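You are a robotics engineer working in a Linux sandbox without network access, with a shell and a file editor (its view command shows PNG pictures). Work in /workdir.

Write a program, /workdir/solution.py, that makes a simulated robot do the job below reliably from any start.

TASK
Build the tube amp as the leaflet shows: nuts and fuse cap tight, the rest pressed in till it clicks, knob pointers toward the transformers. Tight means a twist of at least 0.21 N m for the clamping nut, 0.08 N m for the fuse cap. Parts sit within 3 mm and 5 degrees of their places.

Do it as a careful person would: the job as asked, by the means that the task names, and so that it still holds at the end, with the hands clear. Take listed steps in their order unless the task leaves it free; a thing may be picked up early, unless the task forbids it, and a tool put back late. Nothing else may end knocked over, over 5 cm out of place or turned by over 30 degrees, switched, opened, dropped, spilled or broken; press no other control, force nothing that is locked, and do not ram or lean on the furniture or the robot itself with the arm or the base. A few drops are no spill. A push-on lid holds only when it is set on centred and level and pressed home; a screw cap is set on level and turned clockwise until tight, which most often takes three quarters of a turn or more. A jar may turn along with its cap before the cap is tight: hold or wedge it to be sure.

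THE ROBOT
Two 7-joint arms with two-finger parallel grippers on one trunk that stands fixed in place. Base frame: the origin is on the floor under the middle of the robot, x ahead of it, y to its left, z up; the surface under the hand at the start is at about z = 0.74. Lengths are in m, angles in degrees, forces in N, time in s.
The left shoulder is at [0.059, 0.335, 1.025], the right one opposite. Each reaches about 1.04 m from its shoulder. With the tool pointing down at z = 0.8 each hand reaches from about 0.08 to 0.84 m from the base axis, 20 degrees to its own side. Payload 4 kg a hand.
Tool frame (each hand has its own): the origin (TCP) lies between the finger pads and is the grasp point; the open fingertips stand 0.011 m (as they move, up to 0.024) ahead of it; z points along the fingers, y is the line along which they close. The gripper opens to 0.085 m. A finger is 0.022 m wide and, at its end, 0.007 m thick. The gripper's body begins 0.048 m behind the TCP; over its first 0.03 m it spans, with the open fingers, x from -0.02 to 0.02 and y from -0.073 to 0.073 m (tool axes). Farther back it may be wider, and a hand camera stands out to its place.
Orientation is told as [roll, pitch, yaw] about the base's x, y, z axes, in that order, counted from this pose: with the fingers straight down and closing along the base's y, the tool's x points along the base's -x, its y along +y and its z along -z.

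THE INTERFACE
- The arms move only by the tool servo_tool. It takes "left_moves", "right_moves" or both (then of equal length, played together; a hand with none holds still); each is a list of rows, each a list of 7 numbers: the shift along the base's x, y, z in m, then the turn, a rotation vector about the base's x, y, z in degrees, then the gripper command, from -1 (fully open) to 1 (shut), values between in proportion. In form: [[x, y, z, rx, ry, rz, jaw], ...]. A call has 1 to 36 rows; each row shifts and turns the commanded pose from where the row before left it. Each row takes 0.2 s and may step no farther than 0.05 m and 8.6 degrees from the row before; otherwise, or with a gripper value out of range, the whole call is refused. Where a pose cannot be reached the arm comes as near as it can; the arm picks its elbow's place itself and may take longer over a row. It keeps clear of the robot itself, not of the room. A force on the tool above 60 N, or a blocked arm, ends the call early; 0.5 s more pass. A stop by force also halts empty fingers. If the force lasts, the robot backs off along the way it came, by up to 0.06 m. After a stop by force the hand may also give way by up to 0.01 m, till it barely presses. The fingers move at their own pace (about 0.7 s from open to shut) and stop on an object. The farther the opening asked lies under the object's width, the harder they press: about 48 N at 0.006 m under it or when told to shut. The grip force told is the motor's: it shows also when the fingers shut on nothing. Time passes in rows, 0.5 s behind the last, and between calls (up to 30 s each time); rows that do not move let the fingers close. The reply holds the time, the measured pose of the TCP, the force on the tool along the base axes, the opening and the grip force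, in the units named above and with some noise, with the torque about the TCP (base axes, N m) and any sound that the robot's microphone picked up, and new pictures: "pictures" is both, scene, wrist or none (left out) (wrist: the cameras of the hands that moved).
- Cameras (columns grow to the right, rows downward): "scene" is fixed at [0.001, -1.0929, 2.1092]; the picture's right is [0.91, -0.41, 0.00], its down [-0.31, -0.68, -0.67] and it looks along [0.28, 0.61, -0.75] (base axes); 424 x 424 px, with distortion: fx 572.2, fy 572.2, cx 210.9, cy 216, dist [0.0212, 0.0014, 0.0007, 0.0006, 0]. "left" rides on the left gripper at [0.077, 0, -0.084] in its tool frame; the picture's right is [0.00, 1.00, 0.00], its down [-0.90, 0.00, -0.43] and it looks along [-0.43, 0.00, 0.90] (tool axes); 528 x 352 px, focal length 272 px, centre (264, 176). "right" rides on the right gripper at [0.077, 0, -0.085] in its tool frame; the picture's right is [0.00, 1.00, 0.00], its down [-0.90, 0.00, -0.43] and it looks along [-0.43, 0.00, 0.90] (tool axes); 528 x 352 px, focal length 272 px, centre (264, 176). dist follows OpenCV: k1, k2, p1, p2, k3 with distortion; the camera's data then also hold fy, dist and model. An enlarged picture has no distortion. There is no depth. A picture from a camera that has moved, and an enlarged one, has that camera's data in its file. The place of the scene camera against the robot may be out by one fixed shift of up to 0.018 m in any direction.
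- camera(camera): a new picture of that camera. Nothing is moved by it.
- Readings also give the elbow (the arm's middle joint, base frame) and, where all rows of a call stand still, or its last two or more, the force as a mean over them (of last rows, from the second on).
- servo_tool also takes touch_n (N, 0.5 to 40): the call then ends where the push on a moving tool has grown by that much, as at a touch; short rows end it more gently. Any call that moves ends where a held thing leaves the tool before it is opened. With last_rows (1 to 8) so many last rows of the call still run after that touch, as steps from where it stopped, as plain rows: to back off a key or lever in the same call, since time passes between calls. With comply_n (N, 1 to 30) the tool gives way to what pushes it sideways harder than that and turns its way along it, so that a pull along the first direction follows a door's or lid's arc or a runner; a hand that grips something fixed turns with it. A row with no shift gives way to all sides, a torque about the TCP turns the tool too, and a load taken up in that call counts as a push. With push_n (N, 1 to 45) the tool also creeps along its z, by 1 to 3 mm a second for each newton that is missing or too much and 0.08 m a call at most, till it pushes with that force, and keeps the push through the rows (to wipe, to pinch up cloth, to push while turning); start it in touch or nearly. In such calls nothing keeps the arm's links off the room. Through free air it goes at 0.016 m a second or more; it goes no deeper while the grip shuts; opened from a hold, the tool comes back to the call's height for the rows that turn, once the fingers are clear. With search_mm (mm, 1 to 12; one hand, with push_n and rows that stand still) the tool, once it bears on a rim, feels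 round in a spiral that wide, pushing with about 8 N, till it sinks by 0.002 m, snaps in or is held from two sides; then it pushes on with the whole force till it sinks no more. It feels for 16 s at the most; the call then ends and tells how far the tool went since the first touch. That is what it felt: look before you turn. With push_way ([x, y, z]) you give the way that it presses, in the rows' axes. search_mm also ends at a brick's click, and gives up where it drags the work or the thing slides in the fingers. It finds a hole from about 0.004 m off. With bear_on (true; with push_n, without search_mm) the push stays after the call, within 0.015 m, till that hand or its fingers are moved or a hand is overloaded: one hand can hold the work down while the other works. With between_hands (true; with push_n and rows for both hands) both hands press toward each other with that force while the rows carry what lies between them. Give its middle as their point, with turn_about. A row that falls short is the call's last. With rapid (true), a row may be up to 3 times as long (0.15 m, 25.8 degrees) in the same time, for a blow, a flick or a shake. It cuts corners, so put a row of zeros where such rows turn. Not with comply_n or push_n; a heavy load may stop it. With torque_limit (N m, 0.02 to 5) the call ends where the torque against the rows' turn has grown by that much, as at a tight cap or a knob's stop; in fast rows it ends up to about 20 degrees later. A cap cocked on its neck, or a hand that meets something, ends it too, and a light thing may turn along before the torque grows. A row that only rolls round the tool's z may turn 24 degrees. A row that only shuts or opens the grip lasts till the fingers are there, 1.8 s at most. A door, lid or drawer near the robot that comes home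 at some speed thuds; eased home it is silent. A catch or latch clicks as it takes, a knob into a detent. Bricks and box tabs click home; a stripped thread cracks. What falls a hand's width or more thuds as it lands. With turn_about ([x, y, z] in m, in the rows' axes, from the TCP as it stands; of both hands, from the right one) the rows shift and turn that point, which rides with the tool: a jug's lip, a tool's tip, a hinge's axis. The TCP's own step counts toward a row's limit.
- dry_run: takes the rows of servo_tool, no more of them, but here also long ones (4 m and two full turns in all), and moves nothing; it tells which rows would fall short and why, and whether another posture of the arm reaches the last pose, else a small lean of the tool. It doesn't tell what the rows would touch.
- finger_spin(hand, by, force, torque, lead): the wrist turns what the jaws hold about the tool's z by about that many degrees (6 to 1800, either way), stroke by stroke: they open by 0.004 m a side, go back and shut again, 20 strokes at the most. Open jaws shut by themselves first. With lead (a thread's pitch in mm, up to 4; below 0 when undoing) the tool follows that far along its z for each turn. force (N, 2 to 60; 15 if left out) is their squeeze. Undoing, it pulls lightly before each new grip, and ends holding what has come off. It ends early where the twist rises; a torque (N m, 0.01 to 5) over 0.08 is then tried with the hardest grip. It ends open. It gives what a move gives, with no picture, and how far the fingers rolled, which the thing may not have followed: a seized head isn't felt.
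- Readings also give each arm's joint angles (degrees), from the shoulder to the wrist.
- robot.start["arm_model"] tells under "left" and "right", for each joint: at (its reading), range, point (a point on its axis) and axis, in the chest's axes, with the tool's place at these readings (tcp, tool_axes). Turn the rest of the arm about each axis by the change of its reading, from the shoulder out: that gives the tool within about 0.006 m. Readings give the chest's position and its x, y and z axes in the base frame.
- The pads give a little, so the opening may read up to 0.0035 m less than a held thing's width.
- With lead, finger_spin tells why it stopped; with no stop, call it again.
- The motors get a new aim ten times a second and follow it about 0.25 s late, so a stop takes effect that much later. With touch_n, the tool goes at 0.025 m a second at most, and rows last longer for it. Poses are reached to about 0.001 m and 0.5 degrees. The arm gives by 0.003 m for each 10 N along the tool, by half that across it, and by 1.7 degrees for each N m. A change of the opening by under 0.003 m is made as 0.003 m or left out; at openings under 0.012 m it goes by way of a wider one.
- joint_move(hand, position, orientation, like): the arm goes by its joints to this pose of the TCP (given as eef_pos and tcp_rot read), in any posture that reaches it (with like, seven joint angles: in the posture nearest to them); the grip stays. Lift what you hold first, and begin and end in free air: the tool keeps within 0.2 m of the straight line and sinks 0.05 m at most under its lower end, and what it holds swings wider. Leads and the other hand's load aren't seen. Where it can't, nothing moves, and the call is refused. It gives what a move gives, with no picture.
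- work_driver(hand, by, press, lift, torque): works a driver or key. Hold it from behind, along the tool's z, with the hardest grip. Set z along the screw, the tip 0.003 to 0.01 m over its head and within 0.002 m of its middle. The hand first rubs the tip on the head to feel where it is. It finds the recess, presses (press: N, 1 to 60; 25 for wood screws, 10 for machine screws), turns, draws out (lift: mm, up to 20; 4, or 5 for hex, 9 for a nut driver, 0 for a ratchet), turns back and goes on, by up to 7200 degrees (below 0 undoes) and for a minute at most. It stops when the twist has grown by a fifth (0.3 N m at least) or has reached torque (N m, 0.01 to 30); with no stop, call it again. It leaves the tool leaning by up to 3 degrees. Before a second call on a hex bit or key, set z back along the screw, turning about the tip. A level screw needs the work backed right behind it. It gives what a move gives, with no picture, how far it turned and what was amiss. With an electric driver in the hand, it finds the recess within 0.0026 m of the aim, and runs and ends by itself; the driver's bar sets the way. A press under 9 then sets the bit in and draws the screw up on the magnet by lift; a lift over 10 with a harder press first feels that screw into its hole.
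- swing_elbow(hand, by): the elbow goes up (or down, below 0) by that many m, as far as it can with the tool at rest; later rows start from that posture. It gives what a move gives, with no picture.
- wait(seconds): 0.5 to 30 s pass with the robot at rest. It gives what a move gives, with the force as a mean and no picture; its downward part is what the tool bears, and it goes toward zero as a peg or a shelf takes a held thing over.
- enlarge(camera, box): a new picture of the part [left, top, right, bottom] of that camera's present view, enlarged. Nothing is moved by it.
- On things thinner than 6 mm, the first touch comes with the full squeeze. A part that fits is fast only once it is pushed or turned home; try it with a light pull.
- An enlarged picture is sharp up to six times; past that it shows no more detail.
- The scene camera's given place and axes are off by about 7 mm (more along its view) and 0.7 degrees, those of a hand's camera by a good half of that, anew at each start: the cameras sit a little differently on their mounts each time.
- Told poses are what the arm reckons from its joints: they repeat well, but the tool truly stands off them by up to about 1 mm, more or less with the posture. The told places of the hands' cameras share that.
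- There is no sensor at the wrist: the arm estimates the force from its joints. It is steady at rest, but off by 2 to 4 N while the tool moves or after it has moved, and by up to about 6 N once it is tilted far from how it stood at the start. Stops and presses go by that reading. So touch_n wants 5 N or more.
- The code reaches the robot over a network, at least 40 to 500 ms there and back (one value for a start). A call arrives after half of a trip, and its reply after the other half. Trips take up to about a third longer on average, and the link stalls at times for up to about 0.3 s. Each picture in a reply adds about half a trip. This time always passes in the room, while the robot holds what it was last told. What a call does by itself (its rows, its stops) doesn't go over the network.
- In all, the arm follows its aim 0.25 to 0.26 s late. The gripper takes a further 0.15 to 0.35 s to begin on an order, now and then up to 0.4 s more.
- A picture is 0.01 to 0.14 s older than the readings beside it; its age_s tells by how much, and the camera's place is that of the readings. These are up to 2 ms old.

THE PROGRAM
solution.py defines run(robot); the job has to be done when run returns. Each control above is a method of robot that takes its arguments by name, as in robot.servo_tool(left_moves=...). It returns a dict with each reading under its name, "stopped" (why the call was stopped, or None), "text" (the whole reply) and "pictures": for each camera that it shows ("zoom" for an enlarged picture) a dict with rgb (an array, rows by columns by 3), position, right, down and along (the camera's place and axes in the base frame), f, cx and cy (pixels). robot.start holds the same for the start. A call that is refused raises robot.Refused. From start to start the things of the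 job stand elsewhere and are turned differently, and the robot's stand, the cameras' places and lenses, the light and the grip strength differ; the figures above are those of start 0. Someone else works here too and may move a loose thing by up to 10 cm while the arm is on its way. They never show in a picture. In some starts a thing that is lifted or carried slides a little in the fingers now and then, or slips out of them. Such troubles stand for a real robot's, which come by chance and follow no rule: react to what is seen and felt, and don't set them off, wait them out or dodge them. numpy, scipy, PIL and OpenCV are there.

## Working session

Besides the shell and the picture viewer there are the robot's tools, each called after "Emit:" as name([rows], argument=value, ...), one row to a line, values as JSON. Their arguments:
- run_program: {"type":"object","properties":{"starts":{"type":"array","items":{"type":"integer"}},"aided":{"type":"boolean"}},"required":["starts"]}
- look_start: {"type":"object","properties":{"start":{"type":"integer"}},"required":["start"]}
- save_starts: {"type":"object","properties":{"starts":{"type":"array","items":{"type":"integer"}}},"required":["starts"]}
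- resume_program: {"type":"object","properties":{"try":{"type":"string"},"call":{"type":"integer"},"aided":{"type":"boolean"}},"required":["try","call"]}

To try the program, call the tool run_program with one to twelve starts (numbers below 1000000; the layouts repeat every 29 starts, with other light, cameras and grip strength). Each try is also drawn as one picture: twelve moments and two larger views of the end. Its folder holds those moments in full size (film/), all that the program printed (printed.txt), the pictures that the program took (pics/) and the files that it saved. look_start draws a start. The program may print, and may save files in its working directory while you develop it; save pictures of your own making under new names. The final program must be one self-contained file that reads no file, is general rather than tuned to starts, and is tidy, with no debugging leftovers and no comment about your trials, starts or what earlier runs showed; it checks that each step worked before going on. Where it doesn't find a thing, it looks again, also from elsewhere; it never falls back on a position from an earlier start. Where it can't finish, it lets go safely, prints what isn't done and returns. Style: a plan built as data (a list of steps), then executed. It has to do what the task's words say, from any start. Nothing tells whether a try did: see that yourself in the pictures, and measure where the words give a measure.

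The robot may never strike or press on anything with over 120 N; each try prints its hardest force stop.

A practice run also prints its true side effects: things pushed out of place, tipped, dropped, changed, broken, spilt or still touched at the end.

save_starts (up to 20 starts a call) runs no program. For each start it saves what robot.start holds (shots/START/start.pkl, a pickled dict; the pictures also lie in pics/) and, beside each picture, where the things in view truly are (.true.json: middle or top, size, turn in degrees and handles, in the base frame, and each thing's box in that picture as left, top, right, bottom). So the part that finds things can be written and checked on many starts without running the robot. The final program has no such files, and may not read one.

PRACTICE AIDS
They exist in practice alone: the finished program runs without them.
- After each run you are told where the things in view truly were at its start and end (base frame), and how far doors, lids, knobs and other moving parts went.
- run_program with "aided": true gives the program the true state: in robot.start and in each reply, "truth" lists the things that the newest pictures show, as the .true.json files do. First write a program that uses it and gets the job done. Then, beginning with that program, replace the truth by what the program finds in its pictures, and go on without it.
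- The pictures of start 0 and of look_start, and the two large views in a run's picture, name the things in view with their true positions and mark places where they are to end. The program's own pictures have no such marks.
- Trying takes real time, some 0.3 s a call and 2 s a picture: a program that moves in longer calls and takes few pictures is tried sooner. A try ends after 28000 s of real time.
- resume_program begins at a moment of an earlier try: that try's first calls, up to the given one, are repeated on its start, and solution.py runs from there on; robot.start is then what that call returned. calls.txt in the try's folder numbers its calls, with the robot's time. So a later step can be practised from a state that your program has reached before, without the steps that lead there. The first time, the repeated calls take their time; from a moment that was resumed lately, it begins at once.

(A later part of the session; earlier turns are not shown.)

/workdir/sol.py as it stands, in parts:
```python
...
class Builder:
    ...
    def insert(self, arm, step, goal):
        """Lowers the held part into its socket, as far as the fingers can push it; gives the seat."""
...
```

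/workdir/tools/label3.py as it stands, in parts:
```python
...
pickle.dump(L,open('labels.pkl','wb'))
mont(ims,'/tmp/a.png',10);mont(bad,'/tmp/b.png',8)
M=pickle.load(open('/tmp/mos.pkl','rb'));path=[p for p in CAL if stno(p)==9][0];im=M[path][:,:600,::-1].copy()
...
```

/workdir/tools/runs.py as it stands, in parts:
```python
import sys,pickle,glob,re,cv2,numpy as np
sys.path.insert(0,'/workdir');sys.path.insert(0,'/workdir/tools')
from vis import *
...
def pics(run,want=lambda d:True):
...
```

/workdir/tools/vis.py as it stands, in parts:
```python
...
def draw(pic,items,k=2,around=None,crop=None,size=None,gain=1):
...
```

Emit:
run_program(starts=[4,32,35,39,43,45,49])

```text
start 4: the program ran to its end; ended at 466 s after 272 calls; force stops 1, the hardest at 60 N; side effects: none; picture: runs/017_start4/film.png
truly, at the start (base frame, m): ring transformer middle [0.374, 0.397, 0.765], turned 84.0 degrees; ring transformer middle [0.259, 0.244, 0.762], turned 89.0 degrees; cartridge fuse middle [0.475, 0.253, 0.768], turned -93.0 degrees; clamping nut middle [0.297, 0.368, 0.76], turned -14.0 degrees; can capacitor middle [0.286, -0.106, 0.766], turned -86.0 degrees; power tube middle [0.556, 0.373, 0.795], turned -93.0 degrees; small tube middle [0.387, 0.332, 0.762], turned 20.0 degrees; tube shield middle [0.43, -0.152, 0.766], turned -5.0 degrees; pointer knob middle [0.575, -0.277, 0.756], turned -56.0 degrees; clamping nut middle [0.265, 0.078, 0.76], turned 172.0 degrees; can capacitor middle [0.302, -0.063, 0.766], turned -111.0 degrees; power tube middle [0.55, 0.249, 0.795], turned -93.0 degrees; small tube middle [0.629, 0.389, 0.75], turned 8.0 degrees; tube shield middle [0.293, -0.165, 0.766], turned -118.0 degrees; pointer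 knob middle [0.5, -0.132, 0.762], turned -22.0 degrees; rectifier tube middle [0.515, 0.308, 0.77], turned 36.0 degrees
truly, at the end (base frame, m): ring transformer middle [0.374, 0.397, 0.765], turned 84.0 degrees; ring transformer middle [0.259, 0.244, 0.762], turned 89.0 degrees; cartridge fuse middle [0.426, 0.292, 0.755], turned 163.0 degrees; clamping nut middle [0.297, 0.368, 0.76], turned -14.0 degrees; can capacitor middle [0.286, -0.106, 0.766], turned -86.0 degrees; power tube middle [0.556, 0.373, 0.795], turned -93.0 degrees; small tube middle [0.387, 0.332, 0.762], turned 20.0 degrees; tube shield middle [0.43, -0.152, 0.766], turned -5.0 degrees; pointer knob middle [0.575, -0.278, 0.756], turned -56.0 degrees; clamping nut middle [0.265, 0.078, 0.76], turned 172.0 degrees; can capacitor middle [0.302, -0.063, 0.766], turned -111.0 degrees; power tube middle [0.55, 0.249, 0.795], turned -93.0 degrees; small tube middle [0.629, 0.389, 0.75], turned 8.0 degrees; tube shield middle [0.293, -0.165, 0.766], turned -118.0 degrees; pointer knob middle [0.5, -0.133, 0.762], turned -22.0 degrees; rectifier tube middle [0.516, 0.308, 0.77], turned 21.0 degrees
FAILED 0 fuse

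start 32: the program ran to its end; ended at 2032 s after 836 calls; force stops 0; side effects: none; picture: runs/017_start32/film.png
truly, at the start (base frame, m): ring transformer middle [0.363, 0.359, 0.762], turned -120.0 degrees; ring transformer middle [0.333, 0.065, 0.761], turned -105.0 degrees; cartridge fuse middle [0.541, 0.205, 0.768], turned -84.0 degrees; clamping nut middle [0.436, 0.296, 0.76], turned 90.0 degrees; can capacitor middle [0.666, -0.31, 0.776], turned -84.0 degrees; power tube middle [0.566, 0.324, 0.767], turned 10.0 degrees; small tube middle [0.487, 0.337, 0.762], turned -38.0 degrees; tube shield middle [0.417, -0.299, 0.766], turned 15.0 degrees; pointer knob middle [0.412, -0.185, 0.762], turned -159.0 degrees; clamping nut middle [0.473, 0.247, 0.76], turned 125.0 degrees; can capacitor middle [0.565, -0.332, 0.766], turned 49.0 degrees; power tube middle [0.717, 0.052, 0.754], turned -172.0 degrees; small tube middle [0.535, 0.267, 0.784], turned -84.0 degrees; tube shield middle [0.68, -0.263, 0.766], turned -8.0 degrees; pointer knob middle [0.348, -0.075, 0.755], turned 100.0 degrees; rectifier tube middle [0.61, 0.274, 0.802], turned -84.0 degrees
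truly, at the end (base frame, m): ring transformer middle [0.606, -0.095, 0.813], turned 92.0 degrees; ring transformer middle [0.585, 0.114, 0.813], turned -61.0 degrees; cartridge fuse middle [0.605, 0.01, 0.816], turned -101.0 degrees; clamping nut middle [0.585, 0.114, 0.834], turned 90.0 degrees; can capacitor middle [0.606, -0.035, 0.824], turned -88.0 degrees; power tube middle [0.548, -0.061, 0.843], turned 77.0 degrees; small tube middle [0.494, -0.047, 0.828], turned 30.0 degrees; tube shield middle [0.494, -0.047, 0.83], turned -73.0 degrees; pointer knob middle [0.481, 0.111, 0.812], turned -85.0 degrees; clamping nut middle [0.605, -0.095, 0.834], turned 111.0 degrees; can capacitor middle [0.597, 0.055, 0.824], turned -64.0 degrees; power tube middle [0.535, 0.07, 0.843], turned 17.0 degrees; small tube middle [0.485, 0.046, 0.828], turned -163.0 degrees; tube shield middle [0.485, 0.046, 0.83], turned 113.0 degrees; pointer knob middle [0.502, -0.112, 0.812], turned -85.0 degrees; rectifier tube middle [0.543, 0.005, 0.849], turned -125.0 degrees

start 35: the program ran to its end; ended at 2716 s after 1242 calls; force stops 0; side effects: none; picture: runs/017_start35/film.png
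truly, at the start (base frame, m): ring transformer middle [0.581, 0.307, 0.765], turned -137.0 degrees; ring transformer middle [0.571, 0.159, 0.765], turned -100.0 degrees; cartridge fuse middle [0.646, 0.172, 0.768], turned -88.0 degrees; clamping nut middle [0.427, 0.341, 0.755], turned -135.0 degrees; can capacitor middle [0.666, -0.305, 0.766], turned -7.0 degrees; power tube middle [0.486, 0.272, 0.767], turned -8.0 degrees; small tube middle [0.399, 0.209, 0.75], turned 25.0 degrees; tube shield middle [0.784, -0.156, 0.754], turned 2.0 degrees; pointer knob middle [0.766, -0.314, 0.762], turned 84.0 degrees; clamping nut middle [0.461, 0.094, 0.76], turned -140.0 degrees; can capacitor middle [0.514, -0.391, 0.766], turned 37.0 degrees; power tube middle [0.721, 0.174, 0.795], turned -88.0 degrees; small tube middle [0.644, 0.234, 0.784], turned -88.0 degrees; tube shield middle [0.473, -0.311, 0.766], turned 64.0 degrees; pointer knob middle [0.484, -0.08, 0.762], turned 65.0 degrees; rectifier tube middle [0.863, 0.253, 0.757], turned -168.0 degrees
truly, at the end (base frame, m): ring transformer middle [0.684, 0.077, 0.813], turned -145.0 degrees; ring transformer middle [0.689, -0.133, 0.813], turned 136.0 degrees; cartridge fuse middle [0.696, -0.027, 0.816], turned -105.0 degrees; clamping nut middle [0.689, -0.132, 0.834], turned 39.0 degrees; can capacitor middle [0.693, -0.072, 0.825], turned -77.0 degrees; power tube middle [0.634, -0.095, 0.843], turned 155.0 degrees; tube shield middle [0.579, 0.017, 0.83], turned 37.0 degrees; pointer knob middle [0.585, -0.142, 0.812], turned -87.0 degrees; clamping nut middle [0.683, 0.078, 0.834], turned -136.0 degrees; can capacitor middle [0.691, 0.018, 0.824], turned 126.0 degrees; power tube middle [0.63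, 0.037, 0.843], turned -160.0 degrees; small tube middle [0.579, 0.017, 0.828], turned -124.0 degrees; tube shield middle [0.582, -0.077, 0.83], turned 122.0 degrees; pointer knob middle [0.579, 0.082, 0.812], turned -88.0 degrees; rectifier tube middle [0.634, -0.029, 0.849], turned -128.0 degrees; fuse cap middle [0.696, -0.027, 0.824], turned -87.0 degrees
FAILED 9 bridging link

start 39: the program did not end by itself; ended at 9091 s after 5043 calls; force stops 0; side effects: ta shield1 is still touched; picture: runs/017_start39/film.png
truly, at the start (base frame, m): ring transformer middle [0.452, 0.251, 0.765], turned 110.0 degrees; ring transformer middle [0.321, -0.034, 0.761], turned 40.0 degrees; cartridge fuse middle [0.522, 0.163, 0.768], turned -85.0 degrees; clamping nut middle [0.337, 0.252, 0.76], turned 29.0 degrees; can capacitor middle [0.642, -0.354, 0.776], turned -85.0 degrees; power tube middle [0.747, 0.262, 0.754], turned 6.0 degrees; small tube middle [0.511, 0.286, 0.784], turned -85.0 degrees; tube shield middle [0.456, -0.34, 0.766], turned 36.0 degrees; pointer knob middle [0.38, -0.221, 0.762], turned 22.0 degrees; clamping nut middle [0.298, 0.139, 0.754], turned 88.0 degrees; can capacitor middle [0.389, -0.407, 0.766], turned -26.0 degrees; power tube middle [0.686, -0.013, 0.755], turned 4.0 degrees; small tube middle [0.645, 0.323, 0.75], turned -17.0 degrees; tube shield middle [0.379, -0.126, 0.766], turned -95.0 degrees; pointer knob middle [0.334, -0.333, 0.754], turned 93.0 degrees; rectifier tube middle [0.591, 0.231, 0.802], turned -85.0 degrees
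truly, at the end (base frame, m): ring transformer middle [0.596, -0.172, 0.818], turned -33.0 degrees; ring transformer middle [0.601, 0.037, 0.814], turned 137.0 degrees; cartridge fuse middle [0.608, -0.067, 0.819], turned -159.0 degrees; clamping nut middle [0.596, -0.172, 0.839], turned -64.0 degrees; can capacitor middle [0.581, -0.072, 0.827], turned 11.0 degrees; power tube middle [0.747, 0.262, 0.754], turned 6.0 degrees; small tube middle [0.395, -0.225, 0.779], turned -69.0 degrees; tube shield middle [0.483, -0.36, 0.766], turned -143.0 degrees; pointer knob middle [0.447, 0.08, 0.766], turned 74.0 degrees; clamping nut middle [0.601, 0.038, 0.835], turned -65.0 degrees; can capacitor middle [0.364, 0.135, 0.766], turned -60.0 degrees; power tube middle [0.694, -0.019, 0.756], turned 3.0 degrees; small tube middle [0.444, 0.029, 0.762], turned -162.0 degrees; tube shield middle [0.464, 0.004, 0.834], turned 111.0 degrees; pointer knob middle [0.412, 0.028, 0.762], turned 64.0 degrees; rectifier tube middle [0.613, 0.22, 0.802], turned -83.0 degrees
FAILED 5 clamping nut
FAILED 6 can capacitor
FAILED 7 can capacitor
FAILED 8 lamp jewel
FAILED 9 bridging link
FAILED 10 pointer knob
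FAILED 11 pointer knob
FAILED 12 small tube
FAILED 13 small tube

start 43: the program ran to its end; ended at 1850 s after 836 calls; force stops 0; side effects: none; picture: runs/017_start43/film.png
truly, at the start (base frame, m): ring transformer middle [0.251, 0.25, 0.765], turned 14.0 degrees; ring transformer middle [0.288, 0.021, 0.765], turned 110.0 degrees; cartridge fuse middle [0.452, 0.119, 0.768], turned -88.0 degrees; clamping nut middle [0.264, 0.165, 0.76], turned -108.0 degrees; can capacitor middle [0.344, -0.385, 0.766], turned -97.0 degrees; power tube middle [0.522, 0.246, 0.795], turned -88.0 degrees; small tube middle [0.545, 0.372, 0.75], turned 76.0 degrees; tube shield middle [0.346, -0.431, 0.766], turned 104.0 degrees; pointer knob middle [0.36, -0.264, 0.762], turned -150.0 degrees; clamping nut middle [0.264, -0.065, 0.76], turned -92.0 degrees; can capacitor middle [0.456, -0.348, 0.766], turned 83.0 degrees; power tube middle [0.378, 0.109, 0.767], turned -11.0 degrees; small tube middle [0.45, 0.181, 0.784], turned -88.0 degrees; tube shield middle [0.538, -0.335, 0.766], turned -33.0 degrees; pointer knob middle [0.565, -0.122, 0.762], turned 166.0 degrees; rectifier tube middle [0.525, 0.184, 0.802], turned -88.0 degrees
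truly, at the end (base frame, m): ring transformer middle [0.499, -0.185, 0.813], turned -66.0 degrees; ring transformer middle [0.491, 0.025, 0.813], turned 119.0 degrees; cartridge fuse middle [0.505, -0.08, 0.816], turned -107.0 degrees; clamping nut middle [0.498, -0.185, 0.834], turned 151.0 degrees; can capacitor middle [0.499, -0.035, 0.824], turned -61.0 degrees; power tube middle [0.438, -0.016, 0.843], turned -100.0 degrees; tube shield middle [0.39, -0.131, 0.83], turned -43.0 degrees; pointer knob middle [0.386, 0.028, 0.812], turned -85.0 degrees; clamping nut middle [0.49, 0.025, 0.834], turned -115.0 degrees; can capacitor middle [0.502, -0.124, 0.824], turned 96.0 degrees; power tube middle [0.443, -0.148, 0.843], turned 58.0 degrees; small tube middle [0.387, -0.037, 0.828], turned -80.0 degrees; tube shield middle [0.387, -0.037, 0.83], turned 157.0 degrees; pointer knob middle [0.395, -0.196, 0.812], turned -84.0 degrees; rectifier tube middle [0.442, -0.082, 0.849], turned -142.0 degrees; fuse cap middle [0.504, -0.079, 0.824], turned -128.0 degrees

start 45: the program ran to its end; ended at 1919 s after 881 calls; force stops 0; side effects: none; picture: runs/017_start45/film.png
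truly, at the start (base frame, m): ring transformer middle [0.467, 0.259, 0.765], turned 172.0 degrees; ring transformer middle [0.354, 0.154, 0.765], turned 30.0 degrees; cartridge fuse middle [0.559, 0.159, 0.768], turned -93.0 degrees; clamping nut middle [0.375, 0.246, 0.76], turned 1.0 degrees; can capacitor middle [0.634, -0.247, 0.766], turned 32.0 degrees; power tube middle [0.64, 0.279, 0.795], turned -93.0 degrees; small tube middle [0.405, 0.319, 0.762], turned -125.0 degrees; tube shield middle [0.573, -0.222, 0.766], turned 167.0 degrees; pointer knob middle [0.373, -0.162, 0.762], turned 10.0 degrees; clamping nut middle [0.407, 0.033, 0.76], turned -57.0 degrees; can capacitor middle [0.394, -0.414, 0.76], turned -7.0 degrees; power tube middle [0.707, -0.024, 0.754], turned 179.0 degrees; tube shield middle [0.694, -0.301, 0.753], turned 14.0 degrees; pointer knob middle [0.38, -0.224, 0.762], turned -137.0 degrees; rectifier tube middle [0.637, 0.217, 0.802], turned -93.0 degrees; fuse cap middle [0.337, -0.306, 0.765], turned 117.0 degrees
truly, at the end (base frame, m): ring transformer middle [0.588, 0.063, 0.813], turned 119.0 degrees; ring transformer middle [0.576, -0.148, 0.813], turned -63.0 degrees; cartridge fuse middle [0.592, -0.043, 0.816], turned -133.0 degrees; clamping nut middle [0.576, -0.147, 0.834], turned -89.0 degrees; can capacitor middle [0.586, -0.088, 0.825], turned -105.0 degrees; power tube middle [0.532, 0.027, 0.843], turned -100.0 degrees; small tube middle [0.479, 0.01, 0.828], turned 49.0 degrees; tube shield middle [0.479, 0.01, 0.83], turned -48.0 degrees; pointer knob middle [0.484, 0.075, 0.812], turned -93.0 degrees; clamping nut middle [0.588, 0.062, 0.834], turned -38.0 degrees; can capacitor middle [0.591, 0.002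, 0.824], turned 128.0 degrees; power tube middle [0.524, -0.105, 0.843], turned -34.0 degrees; tube shield middle [0.474, -0.083, 0.83], turned 117.0 degrees; rectifier tube middle [0.53, -0.039, 0.849], turned -148.0 degrees; fuse cap middle [0.592, -0.043, 0.824], turned 117.0 degrees; lamp jewel middle [0.472, -0.036, 0.808], turned 12.0 degrees

start 49: the program ran to its end; ended at 2117 s after 995 calls; force stops 0; side effects: none; picture: runs/017_start49/film.png
truly, at the start (base frame, m): ring transformer middle [0.41, 0.316, 0.765], turned -94.0 degrees; ring transformer middle [0.423, 0.196, 0.765], turned 153.0 degrees; cartridge fuse middle [0.483, 0.199, 0.768], turned -94.0 degrees; clamping nut middle [0.345, 0.327, 0.76], turned 83.0 degrees; can capacitor middle [0.512, -0.212, 0.766], turned 29.0 degrees; power tube middle [0.632, 0.258, 0.76], turned 59.0 degrees; small tube middle [0.519, 0.327, 0.762], turned 175.0 degrees; tube shield middle [0.56, -0.26, 0.765], turned 55.0 degrees; pointer knob middle [0.573, -0.166, 0.762], turned -98.0 degrees; clamping nut middle [0.249, 0.087, 0.754], turned 87.0 degrees; can capacitor middle [0.309, -0.144, 0.766], turned 9.0 degrees; power tube middle [0.306, 0.172, 0.767], turned -149.0 degrees; small tube middle [0.432, 0.373, 0.75], turned -94.0 degrees; tube shield middle [0.453, -0.382, 0.76], turned -17.0 degrees; pointer knob middle [0.277, -0.058, 0.762], turned 3.0 degrees; rectifier tube middle [0.646, 0.315, 0.758], turned 7.0 degrees
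truly, at the end (base frame, m): ring transformer middle [0.511, 0.103, 0.813], turned -82.0 degrees; ring transformer middle [0.498, -0.107, 0.813], turned 87.0 degrees; cartridge fuse middle [0.515, -0.003, 0.816], turned -141.0 degrees; clamping nut middle [0.511, 0.102, 0.834], turned 37.0 degrees; can capacitor middle [0.514, 0.042, 0.824], turned -75.0 degrees; power tube middle [0.455, 0.067, 0.843], turned -63.0 degrees; small tube middle [0.402, 0.051, 0.828], turned 3.0 degrees; tube shield middle [0.402, 0.051, 0.83], turned -34.0 degrees; pointer knob middle [0.408, 0.116, 0.812], turned -90.0 degrees; clamping nut middle [0.498, -0.107, 0.834], turned -165.0 degrees; can capacitor middle [0.508, -0.048, 0.824], turned -56.0 degrees; power tube middle [0.446, -0.065, 0.843], turned -143.0 degrees; small tube middle [0.396, -0.042, 0.828], turned 94.0 degrees; tube shield middle [0.396, -0.042, 0.83], turned 161.0 degrees; pointer knob middle [0.393, -0.107, 0.812], turned -89.0 degrees; rectifier tube middle [0.453, 0.001, 0.849], turned -2.0 degrees
```

```bash
cd /workdir; tail -3 /tmp/mon.txt; sort -k2 -n /tmp/mon.txt | tail -1; for s in 4 32 35 39 43 45 49; do echo "-- $s"; grep -h "^END" runs/017_start$s/log.txt; grep -h "^The \|^FAILED" runs/017_start$s/log.txt | head -14 | cut -c1-150; done
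```

```text
-- 4
END call 272 t 466 cpu 63 real 895 snaps 0 0
The fuse: test drop.
The fuse: the fingers did not close on it.
The fuse: stopped in row 1 (right hand): the force on the tool passed its limit at 60 N (the readings are from after the stop); the commanded pose is 
The fuse: stopped in row 1 (left hand): the held thing left the tool; the commanded pose is now the measured one.
The fuse: stopped in row 1 (left hand): the held thing left the tool; the commanded pose is now the measured one.
FAILED 0 fuse
-- 32
END call 836 t 2031 cpu 66 real 5246 snaps 13 0
-- 35
END call 1242 t 2716 cpu 175 real 7346 snaps 12 0
The ring transformer: the fingers did not close on it.
The clamping nut: it does not get tight.
The lamp jewel: it does not stand in its place.
The lamp jewel: it does not go into its place.
The lamp jewel: the fingers did not close on it.
The lamp jewel: the fingers did not close on it.
The lamp jewel: it does not stand in its place.
The lamp jewel: it does not stand in its place.
FAILED 9 bridging link
The tube shield: it slipped out of the fingers.
-- 39
The clamping nut: it does not get tight.
The clamping nut: it slipped out of the fingers.
The clamping nut: it slipped out of the fingers.
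The clamping nut: it slipped out of the fingers.
The clamping nut: it does not go into its place.
The clamping nut: it slipped out of the fingers.
The clamping nut: stopped (right hand): the held thing left the tool; the commanded pose is now the measured one.
The clamping nut: it does not stand in its place.
The clamping nut: it slipped out of the fingers.
The clamping nut: stopped (right hand): the held thing left the tool; the commanded pose is now the measured one.
FAILED 5 clamping nut
The can capacitor: it does not go into its place.
The can capacitor: it does not go into its place.
The can capacitor: it does not go into its place.
-- 43
END call 836 t 1850 cpu 44 real 5269 snaps 13 0
-- 45
END call 881 t 1919 cpu 98 real 5004 snaps 13 0
The ring transformer: it slipped out of the fingers.
The ring transformer: it slipped out of the fingers.
-- 49
END call 995 t 2117 cpu 135 real 5291 snaps 13 0
The clamping nut: the fingers did not close on it.
The rectifier tube: the fingers met something on their way.tail: cannot open '/tmp/mon.txt' for reading: No such file or directory
sort: cannot read: /tmp/mon.txt: No such file or directory
```

```bash
cd /workdir; awk '/=== step 4/,/=== step 6/' runs/017_start39/log.txt | cut -c1-230 | head -75
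```

```text
=== step 4 clamping nut call 294 t 487 cpu 19 pic97 real 1007
#295 t491 joint r   -> [ 471.7 -330.5 1573.1] w33.6 F [-1.  2.  0.] q [  0 -15   0  60  -1  60 -78]  
#296 t495 joint l   -> [ 551.8  188.  1171.9] w60.8 F [ 0. -1.  2.] q [  5   7 -12  83   0  61  28]  
#297 t499 joint l   -> [330.9 139.2 886.8] w60.8 F [0. 0. 2.] q [ 14  28 -19 107  -1  61 -31]  
#298 t500 wait l  {'seconds': 0.5} -> [331.2 139.1 886.9] w60.8 F [ 0. -0.  2.]  
#300 t502 joint l   -> [314.5 110.  886.6] w60.8 F [-1.  2.  2.] q [ 31  30 -19 104  14  66   3]  
#301 t503 wait l  {'seconds': 0.5} -> [314.6 110.1 886.7] w60.8 F [-1.  2.  2.]  
  inspect pic98 clamping nut [-210.3  195.7  -45.9] tilt 91 az 173 sup 0.54 sure 9.2 n2
  move clamping nut right lean 60 cost 16.5 stage open 41 goal [-55. 275. -40.] up 1 cpu 19
#303 t506 joint l   -> [ 543.9  153.5 1192.7] w60.8 F [ 0. -1.  1.] q [ 14   7 -10  81   7  63   3]  
#304 t508 joint l   -> [ 470.7  330.4 1574.9] w60.8 F [ 1. -2.  2.] q [  0 -15   1  60   0  60   3]  
#305 t511 joint r   -> [ 517.7  -23.2 1115.4] w33.6 F [-0.  1.  0.] q [ 29  20 -27  79  37  69 -18]  
#306 t515 joint r   -> [241.8 141.2 837.7] w33.6 F [-1.  1. -1.] q [ 58  52 -50  98  73  76  40]  
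#307 t516 servo r n1 [0. 0. 0.] j0.03  -> [241.9 141.1 837.7] w41.6 F [-1.  1. -1.]  
#309 t518 servo r n5 [ 20.4  -0.9 -34.4] j0.03  -> [262.  139.8 803.7] w41.6 F [-0.  2. -1.]  
#310 t521 servo r n5 [ 20.4  -0.7 -34.4] j0.03 {'touch_n': 10} -> [282.6 139.1 768.8] w41.6 F [-1.  1. -0.]  
#311 t522 servo r n1 [0. 0. 0.] j1.00  -> [282.7 139.2 769. ] w28.8 F [-1.  1. -0.]  
#312 t524 wait r  {'seconds': 0.5} -> [282.6 139.2 769. ] w28.8 F [-1.  2.  0.]  
#313 t525 servo r n3 [ 0.  0. 20.] j1.00  -> [282.6 139.1 789.9] w28.8 F [-1.  0. -0.]  
#314 t526 servo r n3 [ 0.  0. 50.] j1.00  -> [282.9 139.9 840. ] w28.8 F [-1. -0. -1.]  
#315 t536 joint r   -> [432.1 224.4 844.2] w28.8 F [-2.  0. -1.] q [  42   63  -47  106  131   74 -134]  
#316 t538 wait r  {'seconds': 0.5} -> [432.2 224.3 844.3] w28.8 F [-2.  0. -1.]  
  load pic100 True [0.14, 0.14, 0.65, 0.64] 40 [ 0.  0. -0.] [ 0.  0. -0.]
#318 t540 servo r n6 [ -0.   0. -58.] j1.00  -> [432.4 223.8 786.9] w28.8 F [-1.  2. -2.]  
#319 t542 servo r n6 [  0.3   0.5 -13. ] j1.00 {'touch_n': 7} -> [432.7 225.  774.7] w28.8 F [-1.  2.  1.]  
#320 t543 servo r n1 [0. 0. 0.] j0.12  -> [432.9 224.8 773.3] w38.0 F [-1.  1. -0.]  
#321 t544 wait r  {'seconds': 0.5} -> [432.9 224.9 773.7] w38.0 F [-1.  1.  0.]  
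#322 t546 servo r n7 [-45. -26.  30.] j0.12  -> [388.6 198.6 804. ] w38.0 F [-2.  2. -1.]  
#323 t550 joint r   -> [ 633.4 -184.4 1110.4] w38.0 F [-1.  0. -1.] q [  22   26  -24   85   67   72 -144]  
#324 t555 joint r   -> [ 472.  -330.4 1573.9] w38.0 F [-0. -0. -0.] q [  -2  -15   -1   60   -1   60 -142]  
#325 t558 joint l   -> [461.8 260.7 892.1] w60.8 F [ 0. -0.  3.] q [ -1  30   1 100 -18  61 -48]  
#326 t559 wait l  {'seconds': 0.5} -> [461.8 260.6 891.9] w60.8 F [-0. -0.  3.]  
#328 t562 joint l   -> [478.4 232.7 891.4] w60.8 F [-2.  0.  2.] q [  2  39 -15  84   5  75 -17]  
#329 t562 wait l  {'seconds': 0.5} -> [478.4 232.9 891.8] w60.8 F [-2.  0.  2.]  
  inspect pic102 clamping nut [-54.7 275.9 -40.4] tilt 0 az 112 sup 0.60 sure 8.9 n2
  move clamping nut left lean 0 cost 1.6 seat open 41 goal [ 50. 105.  34.] up 1 cpu 21
#331 t566 joint l   -> [445.1 232.4 858.1] w60.8 F [ 1. -0.  2.] q [  0  28 -20 111  14  43  20]  
#332 t567 servo l n1 [0. 0. 0.] j0.03  -> [445.2 232.4 858.1] w41.6 F [ 0. -0.  2.]  
#334 t568 servo l n4 [  0.1   0.1 -39.9] j0.03  -> [445.7 232.4 818.2] w41.6 F [-1.  1.  1.]  
#335 t571 servo l n6 [  0.  -0. -40.] j0.03 {'touch_n': 10} -> [445.3 232.7 778.2] w41.6 F [-2. -2.  3.]  
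#336 t573 servo l n1 [0. 0. 0.] j1.00  -> [445.3 232.7 778.4] w30.0 F [-2. -2.  4.]  
#337 t574 wait l  {'seconds': 0.5} -> [445.3 232.7 778.4] w30.0 F [-2. -2.  4.]  
#338 t575 servo l n3 [ 0.  0. 20.] j1.00  -> [445.7 232.6 798.9] w30.0 F [-1.  1. -1.]  
#339 t576 servo l n3 [ 0.  0. 50.] j1.00  -> [445.2 232.5 849. ] w30.0 F [-0. -1. -0.]  
#340 t579 joint l   -> [556.8  92.7 958. ] w30.0 F [-0.  1.  2.] q [ 17  38 -16  70  10  73  48]  
#341 t580 joint l   -> [564.9  72.  882.9] w30.0 F [0. 1. 2.] q [ 20  44 -14  73  11  64  50]  
#342 t582 servo l n5 [ 0.   0.  -5.5] j1.00  -> [565.   72.1 878.1] w30.0 F [-0. -0.  2.]  
  load pic104 True [0.27, 0.26, 0.56, 0.41] 40 [-0.  0. -0.] [-0. -0.  0.]
  chassis 0.66 [-0.05  0.01  0.02]
#345 t585 servo l n7 [  0.1   0.2 -11.8] j1.00  -> [564.4  72.1 866.6] w30.0 F [0. 0. 2.]  
  home [564.7  71.9 852.6]
#346 t586 servo l n7 [  0.3  -0.2 -16.5] j1.00 {'touch_n': 7} -> [564.9  72.  858.1] w30.0 F [1. 0. 2.]  ['stopped in row 4 (left hand): the force on the tool changed by as much as was asked']
#347 t650 finge l  {'by': 1440, 'force': 25, 'torque': 0.315, 'lead': 1} -> [565.   71.5 855.4] w44.4 F [-0. -0.  0.]  ['fingers rolled: 850.0', 'strokes: 6']
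#348 t655 servo l n21 [-0.3  0.4  0. ] j-0.04  -> [564.8  71.3 856.3] w44.4 F [ 0.  0. -0.]  
#349 t719 finge l  {'by': 1440, 'force': 25, 'torque': 0.315, 'lead': 1} -> [564.7  71.4 854.1] w44.4 F [0. 0. 2.]  ['fingers rolled: 850.0', 'strokes: 6']
#350 t724 servo l n21 [0.  0.5 0. ] j-0.04  -> [564.4  70.3 854.1] w44.4 F [-2.  0.  2.]  
#351 t768 finge l  {'by': 1440, 'force': 25, 'torque': 0.315, 'lead': 1} -> [564.6  71.5 852.9] w44.0 F [0. 1. 2.]  ['fingers rolled: 451.0', 'strokes: 5', 'stopped: the twist at the wrist rose to the torque asked for']
#352 t769 servo l n1 [0. 0. 0.] j0.09  -> [564.6  71.5 852.8] w38.8 F [0. 1. 1.]  
#353 t770 wait l  {'seconds': 0.5} -> [564.6  71.5 852.8] w38.8 F [0. 1. 2.]  
#354 t772 servo l n7 [-0.3 -0.1 60. ] j0.09  -> [564.8  71.6 913.2] w38.8 F [-1. -0.  0.]  
#355 t773 wait l  {'seconds': 0.5} -> [564.8  71.3 912.7] w38.8 F [-1. -1.  0.]  
#357 t775 joint l   -> [598.  128.  954.1] w38.8 F [0. 1. 1.] q [ -3  49 -26  57  -4  83 105]  
#358 t776 wait l  {'seconds': 0.5} -> [597.9 127.9 953.8] w38.8 F [0. 0. 1.]  
  seen pic107 [ 0.   0.1 -0.1] tilt 0.0 spin -0.0 sup 0.66
=== step 5 clamping nut call 359 t 776 cpu 23 pic108 real 1936
#360 t779 joint l   -> [394.1 285.4 879.8] w38.8 F [ 0. -0.  2.] q [-16  34 -19 102  -3  67 149]  
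#361 t780 wait l  {'seconds': 0.5} -> [394.4 285.1 879.6] w38.8 F [ 0. -1.  2.]  
#363 t787 joint l   -> [337.1 219.5 892.2] w38.8 F [0. 1. 2.] q [ 17  21 -25 119  27  57  30]  
#364 t788 wait l  {'seconds': 0.5} -> [337.1 219.5 892.1] w38.8 F [0. 0. 2.]  
  inspect pic109 clamping nut [-160.8  305.2  -40.1] tilt 0 az 92 sup 0.51 sure 8.7 n2
  move clamping nut right lean 0 cost 3.6 seat open 41 goal [  50. -105.   34.] up 1 cpu 23
#366 t791 joint l   -> [ 541.   217.6 1181.7] w38.8 F [-1. -0.  1.] q [  6   3 -14  88  13  59  31]  
#367 t793 joint l   -> [ 471.8  330.6 1573.7] w38.8 F [ 1. -2.  2.] q [ -1 -15   0  60   0  60  31]  
#368 t798 joint r   -> [ 600.7   12.9 1242.6] w38.0 F [-2. -0.  1.] q [ 31  21  -1  56   0  67 -54]  
#369 t803 joint r   -> [337.  252.5 858.2] w38.0 F [-1. -1. -1.] q [64 55  0 52  0 72 32]  
```

```bash
cd /workdir; awk '/^#369 /,/=== step 6/' runs/017_start39/log.txt | cut -c1-230 | head -45;  grep -B32 -A40 "does not get tight" runs/017_start35/log.txt | grep -v "joint\|wait" | cut -c1-230
```

```text
#369 t803 joint r   -> [337.  252.5 858.2] w38.0 F [-1. -1. -1.] q [64 55  0 52  0 72 32]  
#370 t804 servo r n1 [0. 0. 0.] j0.03  -> [337.1 252.5 858.2] w42.0 F [-1. -1. -1.]  
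#372 t806 servo r n5 [ -0.1  -0.1 -40.1] j0.03  -> [337.2 252.6 817.7] w42.0 F [-1.  0. -0.]  
#373 t809 servo r n5 [ -0.  -0. -40.] j0.03 {'touch_n': 10} -> [337.7 252.3 778.7] w42.0 F [-1.  1. -1.]  
#374 t810 servo r n1 [0. 0. 0.] j1.00  -> [337.5 252.4 778.1] w29.6 F [-0.  1. -2.]  
#375 t811 wait r  {'seconds': 0.5} -> [337.5 252.4 778.1] w29.6 F [-1.  1. -1.]  
#376 t813 servo r n3 [ 0.  0. 20.] j1.00  -> [337.7 252.4 798.5] w29.6 F [-1.  1. -1.]  
#377 t814 servo r n3 [ 0.  0. 50.] j1.00  -> [337.3 252.6 848.2] w29.6 F [-0. -0. -1.]  
#378 t816 joint r   -> [512.5  66.6 952.5] w29.6 F [ 0.  0. -1.] q [ 35  45 -13  57   9  79  10]  
#379 t818 joint r   -> [ 583.1 -137.2  889.1] w29.6 F [-0.  0. -1.] q [20 41 -1 76  1 63 -1]  
#380 t820 servo r n5 [  0.    0.  -10.5] j1.00  -> [ 583.4 -138.3  878.6] w29.6 F [ 0.  1. -1.]  
  load pic111 True [0.29, 0.29, 0.62, 0.62] 40 [-0.  0.  0.] [-0. -0. -0.]
  chassis 0.72 [0.08 0.01 0.02]
#383 t823 servo r n7 [ -0.2  -0.2 -12.1] j1.00  -> [ 582.5 -137.9  866.4] w29.6 F [-1.  0.  0.]  
  home [ 582.6 -138.1  852.8]
#384 t825 servo r n7 [  0.1  -0.2 -16.5] j1.00 {'touch_n': 7} -> [ 582.8 -137.7  858. ] w29.6 F [ 0. -0.  2.]  ['stopped in row 5 (right hand): the force on the tool changed by as much as was asked']
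#385 t889 finge r  {'by': 1440, 'force': 25, 'torque': 0.315, 'lead': 1} -> [ 582.3 -138.4  855.9] w44.4 F [0. 0. 0.]  ['fingers rolled: 910.0', 'strokes: 6']
#386 t891 servo r n27 [0.3 0.3 0. ] j-0.04  -> [ 582.4 -137.6  855.4] w44.4 F [-2.  0. -1.]  
#387 t908 finge r  {'by': 1440, 'force': 25, 'torque': 0.315, 'lead': 1} -> [ 583.6 -139.7  859.7] w0.0 F [-1. -0. -1.]  ['fingers rolled: 0.0', 'strokes: 0', 'stopped: the grip shut on nothing']
#388 t910 servo r n9 [-1.   1.6  0. ] j1.00  -> [ 583.3 -138.2  859.9] w0.0 F [-3. -0. -0.]  
#389 t912 finge r  {'by': 1440, 'force': 25, 'torque': 0.315, 'lead': 1} -> [ 583.3 -138.2  859.8] w0.0 F [-2. -0.  0.]  ['fingers rolled: 0.0', 'strokes: 0', 'stopped: the jaws are shut, and hold nothing']
#390 t913 servo r n3 [-0.7  0.1  0. ] j1.00  -> [ 582.4 -138.   859.7] w0.0 F [-1. -0. -0.]  
#391 t916 finge r  {'by': 1440, 'force': 25, 'torque': 0.315, 'lead': 1} -> [ 582.4 -138.   859.8] w0.0 F [-2. -0. -1.]  ['fingers rolled: 0.0', 'strokes: 0', 'stopped: the jaws are shut, and hold nothing']
#392 t917 servo r n3 [ 0.2 -0.1  0. ] j1.00  -> [ 582.5 -138.1  859.8] w0.0 F [-2. -0. -1.]  
#393 t919 finge r  {'by': 1440, 'force': 25, 'torque': 0.315, 'lead': 1} -> [ 582.5 -138.1  859.8] w0.0 F [-2. -0. -0.]  ['fingers rolled: 0.0', 'strokes: 0', 'stopped: the jaws are shut, and hold nothing']
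#394 t920 servo r n3 [0.1 0.  0. ] j1.00  -> [ 583.1 -138.6  859.9] w0.0 F [-2.  0. -0.]  
#395 t922 finge r  {'by': 1440, 'force': 25, 'torque': 0.252, 'lead': 1} -> [ 583.1 -138.5  859.9] w0.0 F [-2.  0. -0.]  ['fingers rolled: 0.0', 'strokes: 0', 'stopped: the jaws are shut, and hold nothing']
#396 t923 servo r n3 [-0.5  0.4  0. ] j1.00  -> [ 582.  -138.2  860. ] w0.0 F [-1.  0.  0.]  
#397 t925 finge r  {'by': 1440, 'force': 25, 'torque': 0.252, 'lead': 1} -> [ 582.  -138.3  860. ] w0.0 F [-1.  0. -0.]  ['fingers rolled: 0.0', 'strokes: 0', 'stopped: the jaws are shut, and hold nothing']
#398 t926 servo r n3 [0.6 0.2 0. ] j1.00  -> [ 583.  -137.3  859.9] w0.0 F [-1.  0. -1.]  
#399 t928 servo r n1 [0. 0. 0.] j0.10  -> [ 583.  -137.3  859.9] w38.0 F [-1.  0. -0.]  
#400 t929 wait r  {'seconds': 0.5} -> [ 583.  -137.3  859.9] w38.0 F [-1.  0. -1.]  
#401 t931 servo r n6 [-0.  0. 60.] j0.10  -> [ 582.5 -138.   920. ] w38.0 F [-1. -0. -1.]  
The clamping nut: it does not get tight.
#402 t934 joint r   -> [ 573.8 -138.1  969.9] w38.0 F [-1. -0.  0.] q [ 28  36  14  71  -8  74 -14]  
#403 t936 wait r  {'seconds': 0.5} -> [ 573.7 -137.9  969.5] w38.0 F [-1. -0.  0.]  
#405 t940 joint r   -> [ 583.2 -171.7  965.6] w38.0 F [-0.  1. -0.] q [ 16  34  16  78 -29  71 -82]  
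#406 t941 wait r  {'seconds': 0.5} -> [ 583.1 -171.4  965.9] w38.0 F [-0.  1.  0.]  
#408 t946 joint r   -> [ 553.9 -154.4  965.7] w38.0 F [-0.  0. -0.] q [  35   23   25   98  -21   45 -150]  
#409 t947 wait r  {'seconds': 0.5} -> [ 553.9 -154.4  965.4] w38.0 F [-0.  0. -0.]  
  inspect pic115 GONE clamping nut
#411 t948 joint r   -> [ 609.2 -174.9  971.6] w38.0 F [-0.  1. -1.] q [  26   28   20   88  -20   50 -148]  
#412 t949 wait r  {'seconds': 0.5} -> [ 609.2 -174.9  971.6] w38.0 F [-1.  2. -0.]  
#414 t953 joint r   -> [ 672.9 -211.1  971.5] w38.0 F [-1.  0. -1.] q [  2  46   0  53 -18  81 -89]  
#415 t954 wait r  {'seconds': 0.5} -> [ 672.9 -211.4  971.3] w38.0 F [-1. -0. -1.]  
#396 t958 servo r n1 [0. 0. 0.] j0.03  -> [470.2  49.7 858.4] w41.7 F [ 1. -0.  1.]  
#398 t960 servo r n5 [  9.7  -4.6 -39. ] j0.03  -> [479.9  45.1 819.9] w41.7 F [-1.  0. -1.]  
#399 t963 servo r n5 [  4.4  -0.5 -39.8] j0.03 {'touch_n': 10} -> [483.8  44.7 779.9] w41.7 F [-0.  0.  1.]  
#400 t965 servo r n1 [0. 0. 0.] j1.00  -> [483.7  44.7 779.9] w30.0 F [-0.  0.  2.]  
#402 t967 servo r n3 [ 0.  0. 20.] j1.00  -> [484.8  44.7 800.7] w30.0 F [-0.  0. -1.]  
#403 t968 servo r n3 [ 0.  0. 50.] j1.00  -> [484.4  44.9 850.7] w30.0 F [-0. -2. -1.]  
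#406 t975 servo r n5 [  0.    0.  -10.5] j1.00  -> [ 689.7 -132.   882.6] w30.0 F [-1. -0. -1.]  
  load pic121 True [0.36, 0.31, 0.46, 0.45] 40 [-0.  0. -0.] [-0. -0. -0.]
  chassis 0.78 [-0.02  0.05 -0.  ]
#409 t978 servo r n7 [  0.3  -0.1 -12.1] j1.00  -> [ 690.1 -131.4  870.4] w30.0 F [-0. -1. -0.]  
  home [ 690.5 -131.9  856.9]
#410 t980 servo r n7 [  0.4  -0.5 -16.5] j1.00 {'touch_n': 7} -> [ 691.2 -132.   866.3] w30.0 F [ 0. -1.  0.]  ['stopped in row 4 (right hand): the force on the tool changed by as much as was asked']
#411 t1032 finge r  {'by': 1440, 'force': 25, 'torque': 0.315, 'lead': 1} -> [ 690.1 -133.2  876.7] w0.0 F [-1. -0. -1.]  ['fingers rolled: 590.0', 'strokes: 4', 'stopped: the grip shut on nothing']
#412 t1034 servo r n10 [0.4 1.3 0. ] j1.00  -> [ 689.8 -131.3  877.1] w0.0 F [1. 2. 0.]  
#413 t1037 finge r  {'by': 1440, 'force': 25, 'torque': 0.315, 'lead': 1} -> [ 689.8 -131.3  877.1] w0.0 F [1. 2. 0.]  ['fingers rolled: 0.0', 'strokes: 0', 'stopped: the jaws are shut, and hold nothing']
#414 t1038 servo r n3 [ 0.7 -0.6  0. ] j1.00  -> [ 691.1 -132.   876.9] w0.0 F [0. 1. 0.]  
#415 t1040 finge r  {'by': 1440, 'force': 25, 'torque': 0.315, 'lead': 1} -> [ 691. -132.  877.] w0.0 F [0. 1. 0.]  ['fingers rolled: 0.0', 'strokes: 0', 'stopped: the jaws are shut, and hold nothing']
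#416 t1041 servo r n3 [-0.5  0.1  0. ] j1.00  -> [ 690.2 -131.2  877. ] w0.0 F [ 0.  1. -0.]  
#417 t1043 finge r  {'by': 1440, 'force': 25, 'torque': 0.315, 'lead': 1} -> [ 690.2 -131.2  877.1] w0.0 F [-0.  1. -0.]  ['fingers rolled: 0.0', 'strokes: 0', 'stopped: the jaws are shut, and hold nothing']
#418 t1045 servo r n3 [ 0.3 -0.7  0. ] j1.00  -> [ 690.3 -132.3  877. ] w0.0 F [ 1.  2. -0.]  
#419 t1047 finge r  {'by': 1440, 'force': 25, 'torque': 0.315, 'lead': 1} -> [ 690.3 -132.3  877. ] w0.0 F [ 1.  2. -0.]  ['fingers rolled: 0.0', 'strokes: 0', 'stopped: the jaws are shut, and hold nothing']
#420 t1048 servo r n3 [0.2 0.4 0. ] j1.00  -> [ 690.3 -132.3  877. ] w0.0 F [0. 2. 0.]  
#421 t1050 finge r  {'by': 1440, 'force': 25, 'torque': 0.252, 'lead': 1} -> [ 690.3 -132.3  877. ] w0.0 F [0. 2. 0.]  ['fingers rolled: 0.0', 'strokes: 0', 'stopped: the jaws are shut, and hold nothing']
#422 t1052 servo r n3 [0.2 0.4 0. ] j1.00  -> [ 690.8 -131.7  876.5] w0.0 F [ 1.  1. -0.]  
#423 t1054 finge r  {'by': 1440, 'force': 25, 'torque': 0.252, 'lead': 1} -> [ 690.8 -131.7  876.6] w0.0 F [ 1.  1. -0.]  ['fingers rolled: 0.0', 'strokes: 0', 'stopped: the jaws are shut, and hold nothing']
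#424 t1055 servo r n3 [-0.3 -0.2  0. ] j1.00  -> [ 690.8 -131.7  876.6] w0.0 F [ 1.  1. -0.]  
#425 t1056 servo r n1 [0. 0. 0.] j0.09  -> [ 690.9 -131.8  876.6] w38.9 F [ 1.  2. -1.]  
#427 t1059 servo r n6 [-0. -0. 60.] j0.09  -> [ 690.3 -131.7  936.7] w38.9 F [-1. -1. -0.]  
The clamping nut: it does not get tight.
  inspect pic126 clamping nut [  50.6 -105.2   37.8] tilt 7 az 151 sup 0.55 sure 2.7 n2
  move clamping nut right lean 0 cost 1.5 seat open 41 goal [  50. -105.   34.] up 1 cpu 117
#441 t1081 servo r n1 [0. 0. 0.] j0.03  -> [ 679.4 -127.5  934.8] w42.0 F [-0.  0. -1.]  
#443 t1083 servo r n4 [  6.2  -2.3 -39. ] j0.03  -> [ 686.1 -129.3  895.9] w42.0 F [ 0. -1.  1.]  
#444 t1086 servo r n5 [  3.   -2.3 -39.8] j0.03 {'touch_n': 10} -> [ 688.5 -131.8  856. ] w42.0 F [0. 0. 0.]  
#445 t1088 servo r n1 [0. 0. 0.] j1.00  -> [ 688.6 -131.7  856.3] w29.1 F [0. 0. 0.]  
#447 t1090 servo r n3 [ 0.  0. 20.] j1.00  -> [ 688.6 -131.7  877.2] w29.1 F [ 1.  1. -0.]  
#448 t1092 servo r n3 [ 0.  0. 50.] j1.00  -> [ 688.7 -131.5  926. ] w29.1 F [-1.  0.  0.]  
#450 t1095 servo r n5 [  0.    0.  -10.5] j1.00  -> [ 689.5 -133.1  877. ] w29.1 F [-0. -1. -0.]  
  load pic128 True [0.41, 0.34, 0.46, 0.46] 40 [0. 0. 0.] [ 0. -0.  0.]
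  chassis 0.70 [-0.69 -0.14 -0.  ]
#453 t1099 servo r n7 [ -0.4  -0.3 -12.1] j1.00  -> [ 689.6 -132.7  865.4] w29.1 F [ 1. -1.  0.]  
  home [ 689.4 -133.   851.7]
#454 t1100 servo r n7 [ -0.2  -0.3 -16.5] j1.00 {'touch_n': 7} -> [ 689.6 -132.8  856.3] w29.1 F [0. 0. 2.]  ['stopped in row 5 (right hand): the force on the tool changed by as much as was asked']
#455 t1167 finge r  {'by': 1440, 'force': 25, 'torque': 0.315, 'lead': 1} -> [ 689.8 -132.6  854.3] w44.0 F [ 1.  0. -0.]  ['fingers rolled: 1030.0', 'strokes: 6']
#456 t1170 servo r n10 [-0.4 -0.4  0. ] j-0.04  -> [ 688.7 -132.2  854.3] w44.0 F [ 0. -0. -0.]  
#457 t1231 finge r  {'by': 1440, 'force': 25, 'torque': 0.315, 'lead': 1} -> [ 689.9 -132.4  852.9] w44.5 F [-0. -0. -1.]  ['fingers rolled: 700.0', 'strokes: 5']
#458 t1233 servo r n5 [-0.5 -0.6  0. ] j-0.05  -> [ 689.2 -133.2  853.1] w44.5 F [ 1. -0.  0.]  
#459 t1286 finge r  {'by': 1440, 'force': 25, 'torque': 0.315, 'lead': 1} -> [ 689.3 -132.7  851.1] w45.1 F [ 1. -2. -1.]  ['fingers rolled: 443.0', 'strokes: 5', 'stopped: the twist at the wrist rose to the torque asked for']
#460 t1288 servo r n1 [0. 0. 0.] j0.12  -> [ 689.3 -132.7  851.1] w38.1 F [ 1. -2. -1.]  
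#462 t1291 servo r n7 [ 0.1 -0.4 60. ] j0.12  -> [ 689.1 -133.2  911.4] w38.1 F [1. 0. 0.]  
  seen pic131 [-0.  -0.  -2.6] tilt 3.4 spin -0.1 sup 0.66
=== step 6 can capacitor call 467 t 1296 cpu 118 pic132 real 3560
```

```bash
cd /workdir; ls -la runs/017_start39 | head -12; cat > /tmp/f2.py <<'E'
import sys;sys.path.insert(0,'/workdir/tools')
from runs import *
run=sys.argv[1];I=[int(x) for x in sys.argv[2].split(',')]
P=pics(run,lambda d:d['i'] in I)
ims=[cv2.putText(draw(p,[(CHASSIS,p.frame)] if len(sys.argv)>3 else [],k=1),str(p.i),(5,20),0,.6,(0,255,255),2) for p in P]
ims+=[0*ims[0]]*(len(ims)%2)
cv2.imwrite('/tmp/a.png',np.vstack([np.hstack(ims[k:k+2]) for k in range(0,len(ims),2)]))
E
cp /tmp/f2.py tools/show.py; python3 tools/show.py 017_start39 111,112,113,114 c; grep -n "^ *38[5-8]" runs/017_start39/calls.txt | cut -c1-300
```

```text
total 81664
drwxr-xr-x  4 agent agent     4096 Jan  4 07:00 .
drwxr-xr-x 57 agent agent     4096 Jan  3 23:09 ..
-rw-r--r--  1 agent agent   115270 Jan  1  1970 calls.txt
drwxr-xr-x  2 agent agent     4096 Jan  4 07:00 film
-rw-r--r--  1 agent agent  1231448 Jan  1  1970 film.png
-rw-r--r--  1 agent agent   432082 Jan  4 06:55 log.txt
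drwxr-xr-x  2 agent agent    77824 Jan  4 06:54 pics
-rw-r--r--  1 agent agent 81603735 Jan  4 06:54 pics.pkl
-rw-r--r--  1 agent agent      199 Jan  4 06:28 printed.txt
-rw-r--r--  1 agent agent      192 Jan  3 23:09 solution.py
-rw-r--r--  1 agent agent     4979 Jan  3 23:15 state_0.pkl
385:385 889.2 s finger_spin
386:386 891.2 s servo_tool
387:387 907.8 s finger_spin
388:388 910.2 s servo_tool
3850:3850 6916.3 s servo_tool
3851:3851 6917.5 s servo_tool
3852:3852 6920.4 s joint_move
3853:3853 6922.6 s servo_tool
3854:3854 6922.6 s enlarge
3855:3855 6924.1 s enlarge
3856:3856 6926.2 s servo_tool
3857:3857 6927.5 s servo_tool
3858:3858 6928.9 s servo_tool
3859:3859 6930.1 s servo_tool
3860:3860 6947.2 s servo_tool
3861:3861 6948.8 s servo_tool
3862:3862 6949.8 s servo_tool
3863:3863 6951.5 s servo_tool
3864:3864 6951.6 s enlarge
3865:3865 6953.1 s enlarge
3866:3866 6955.2 s servo_tool
3867:3867 6956.5 s servo_tool
3868:3868 6957.9 s servo_tool
3869:3869 6959.0 s servo_tool
3870:3870 6976.2 s servo_tool
3871:3871 6977.8 s servo_tool
3872:3872 6978.7 s servo_tool
3873:3873 6980.3 s servo_tool
3874:3874 6981.9 s servo_tool
3875:3875 6983.2 s servo_tool
3876:3876 6985.2 s servo_tool
3877:3877 6986.4 s servo_tool
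3878:3878 6987.4 s wait
3879:3879 6989.4 s servo_tool
3880:3880 6990.5 s wait
3881:3881 6990.5 s enlarge
3882:3882 6992.8 s joint_move
3883:3883 6993.8 s wait
3884:3884 6993.9 s enlarge
3885:3885 6996.3 s joint_move
3886:3886 6997.4 s servo_tool
3887:3887 6998.8 s servo_tool
3888:3888 7000.3 s servo_tool
3889:3889 7001.9 s servo_tool
```

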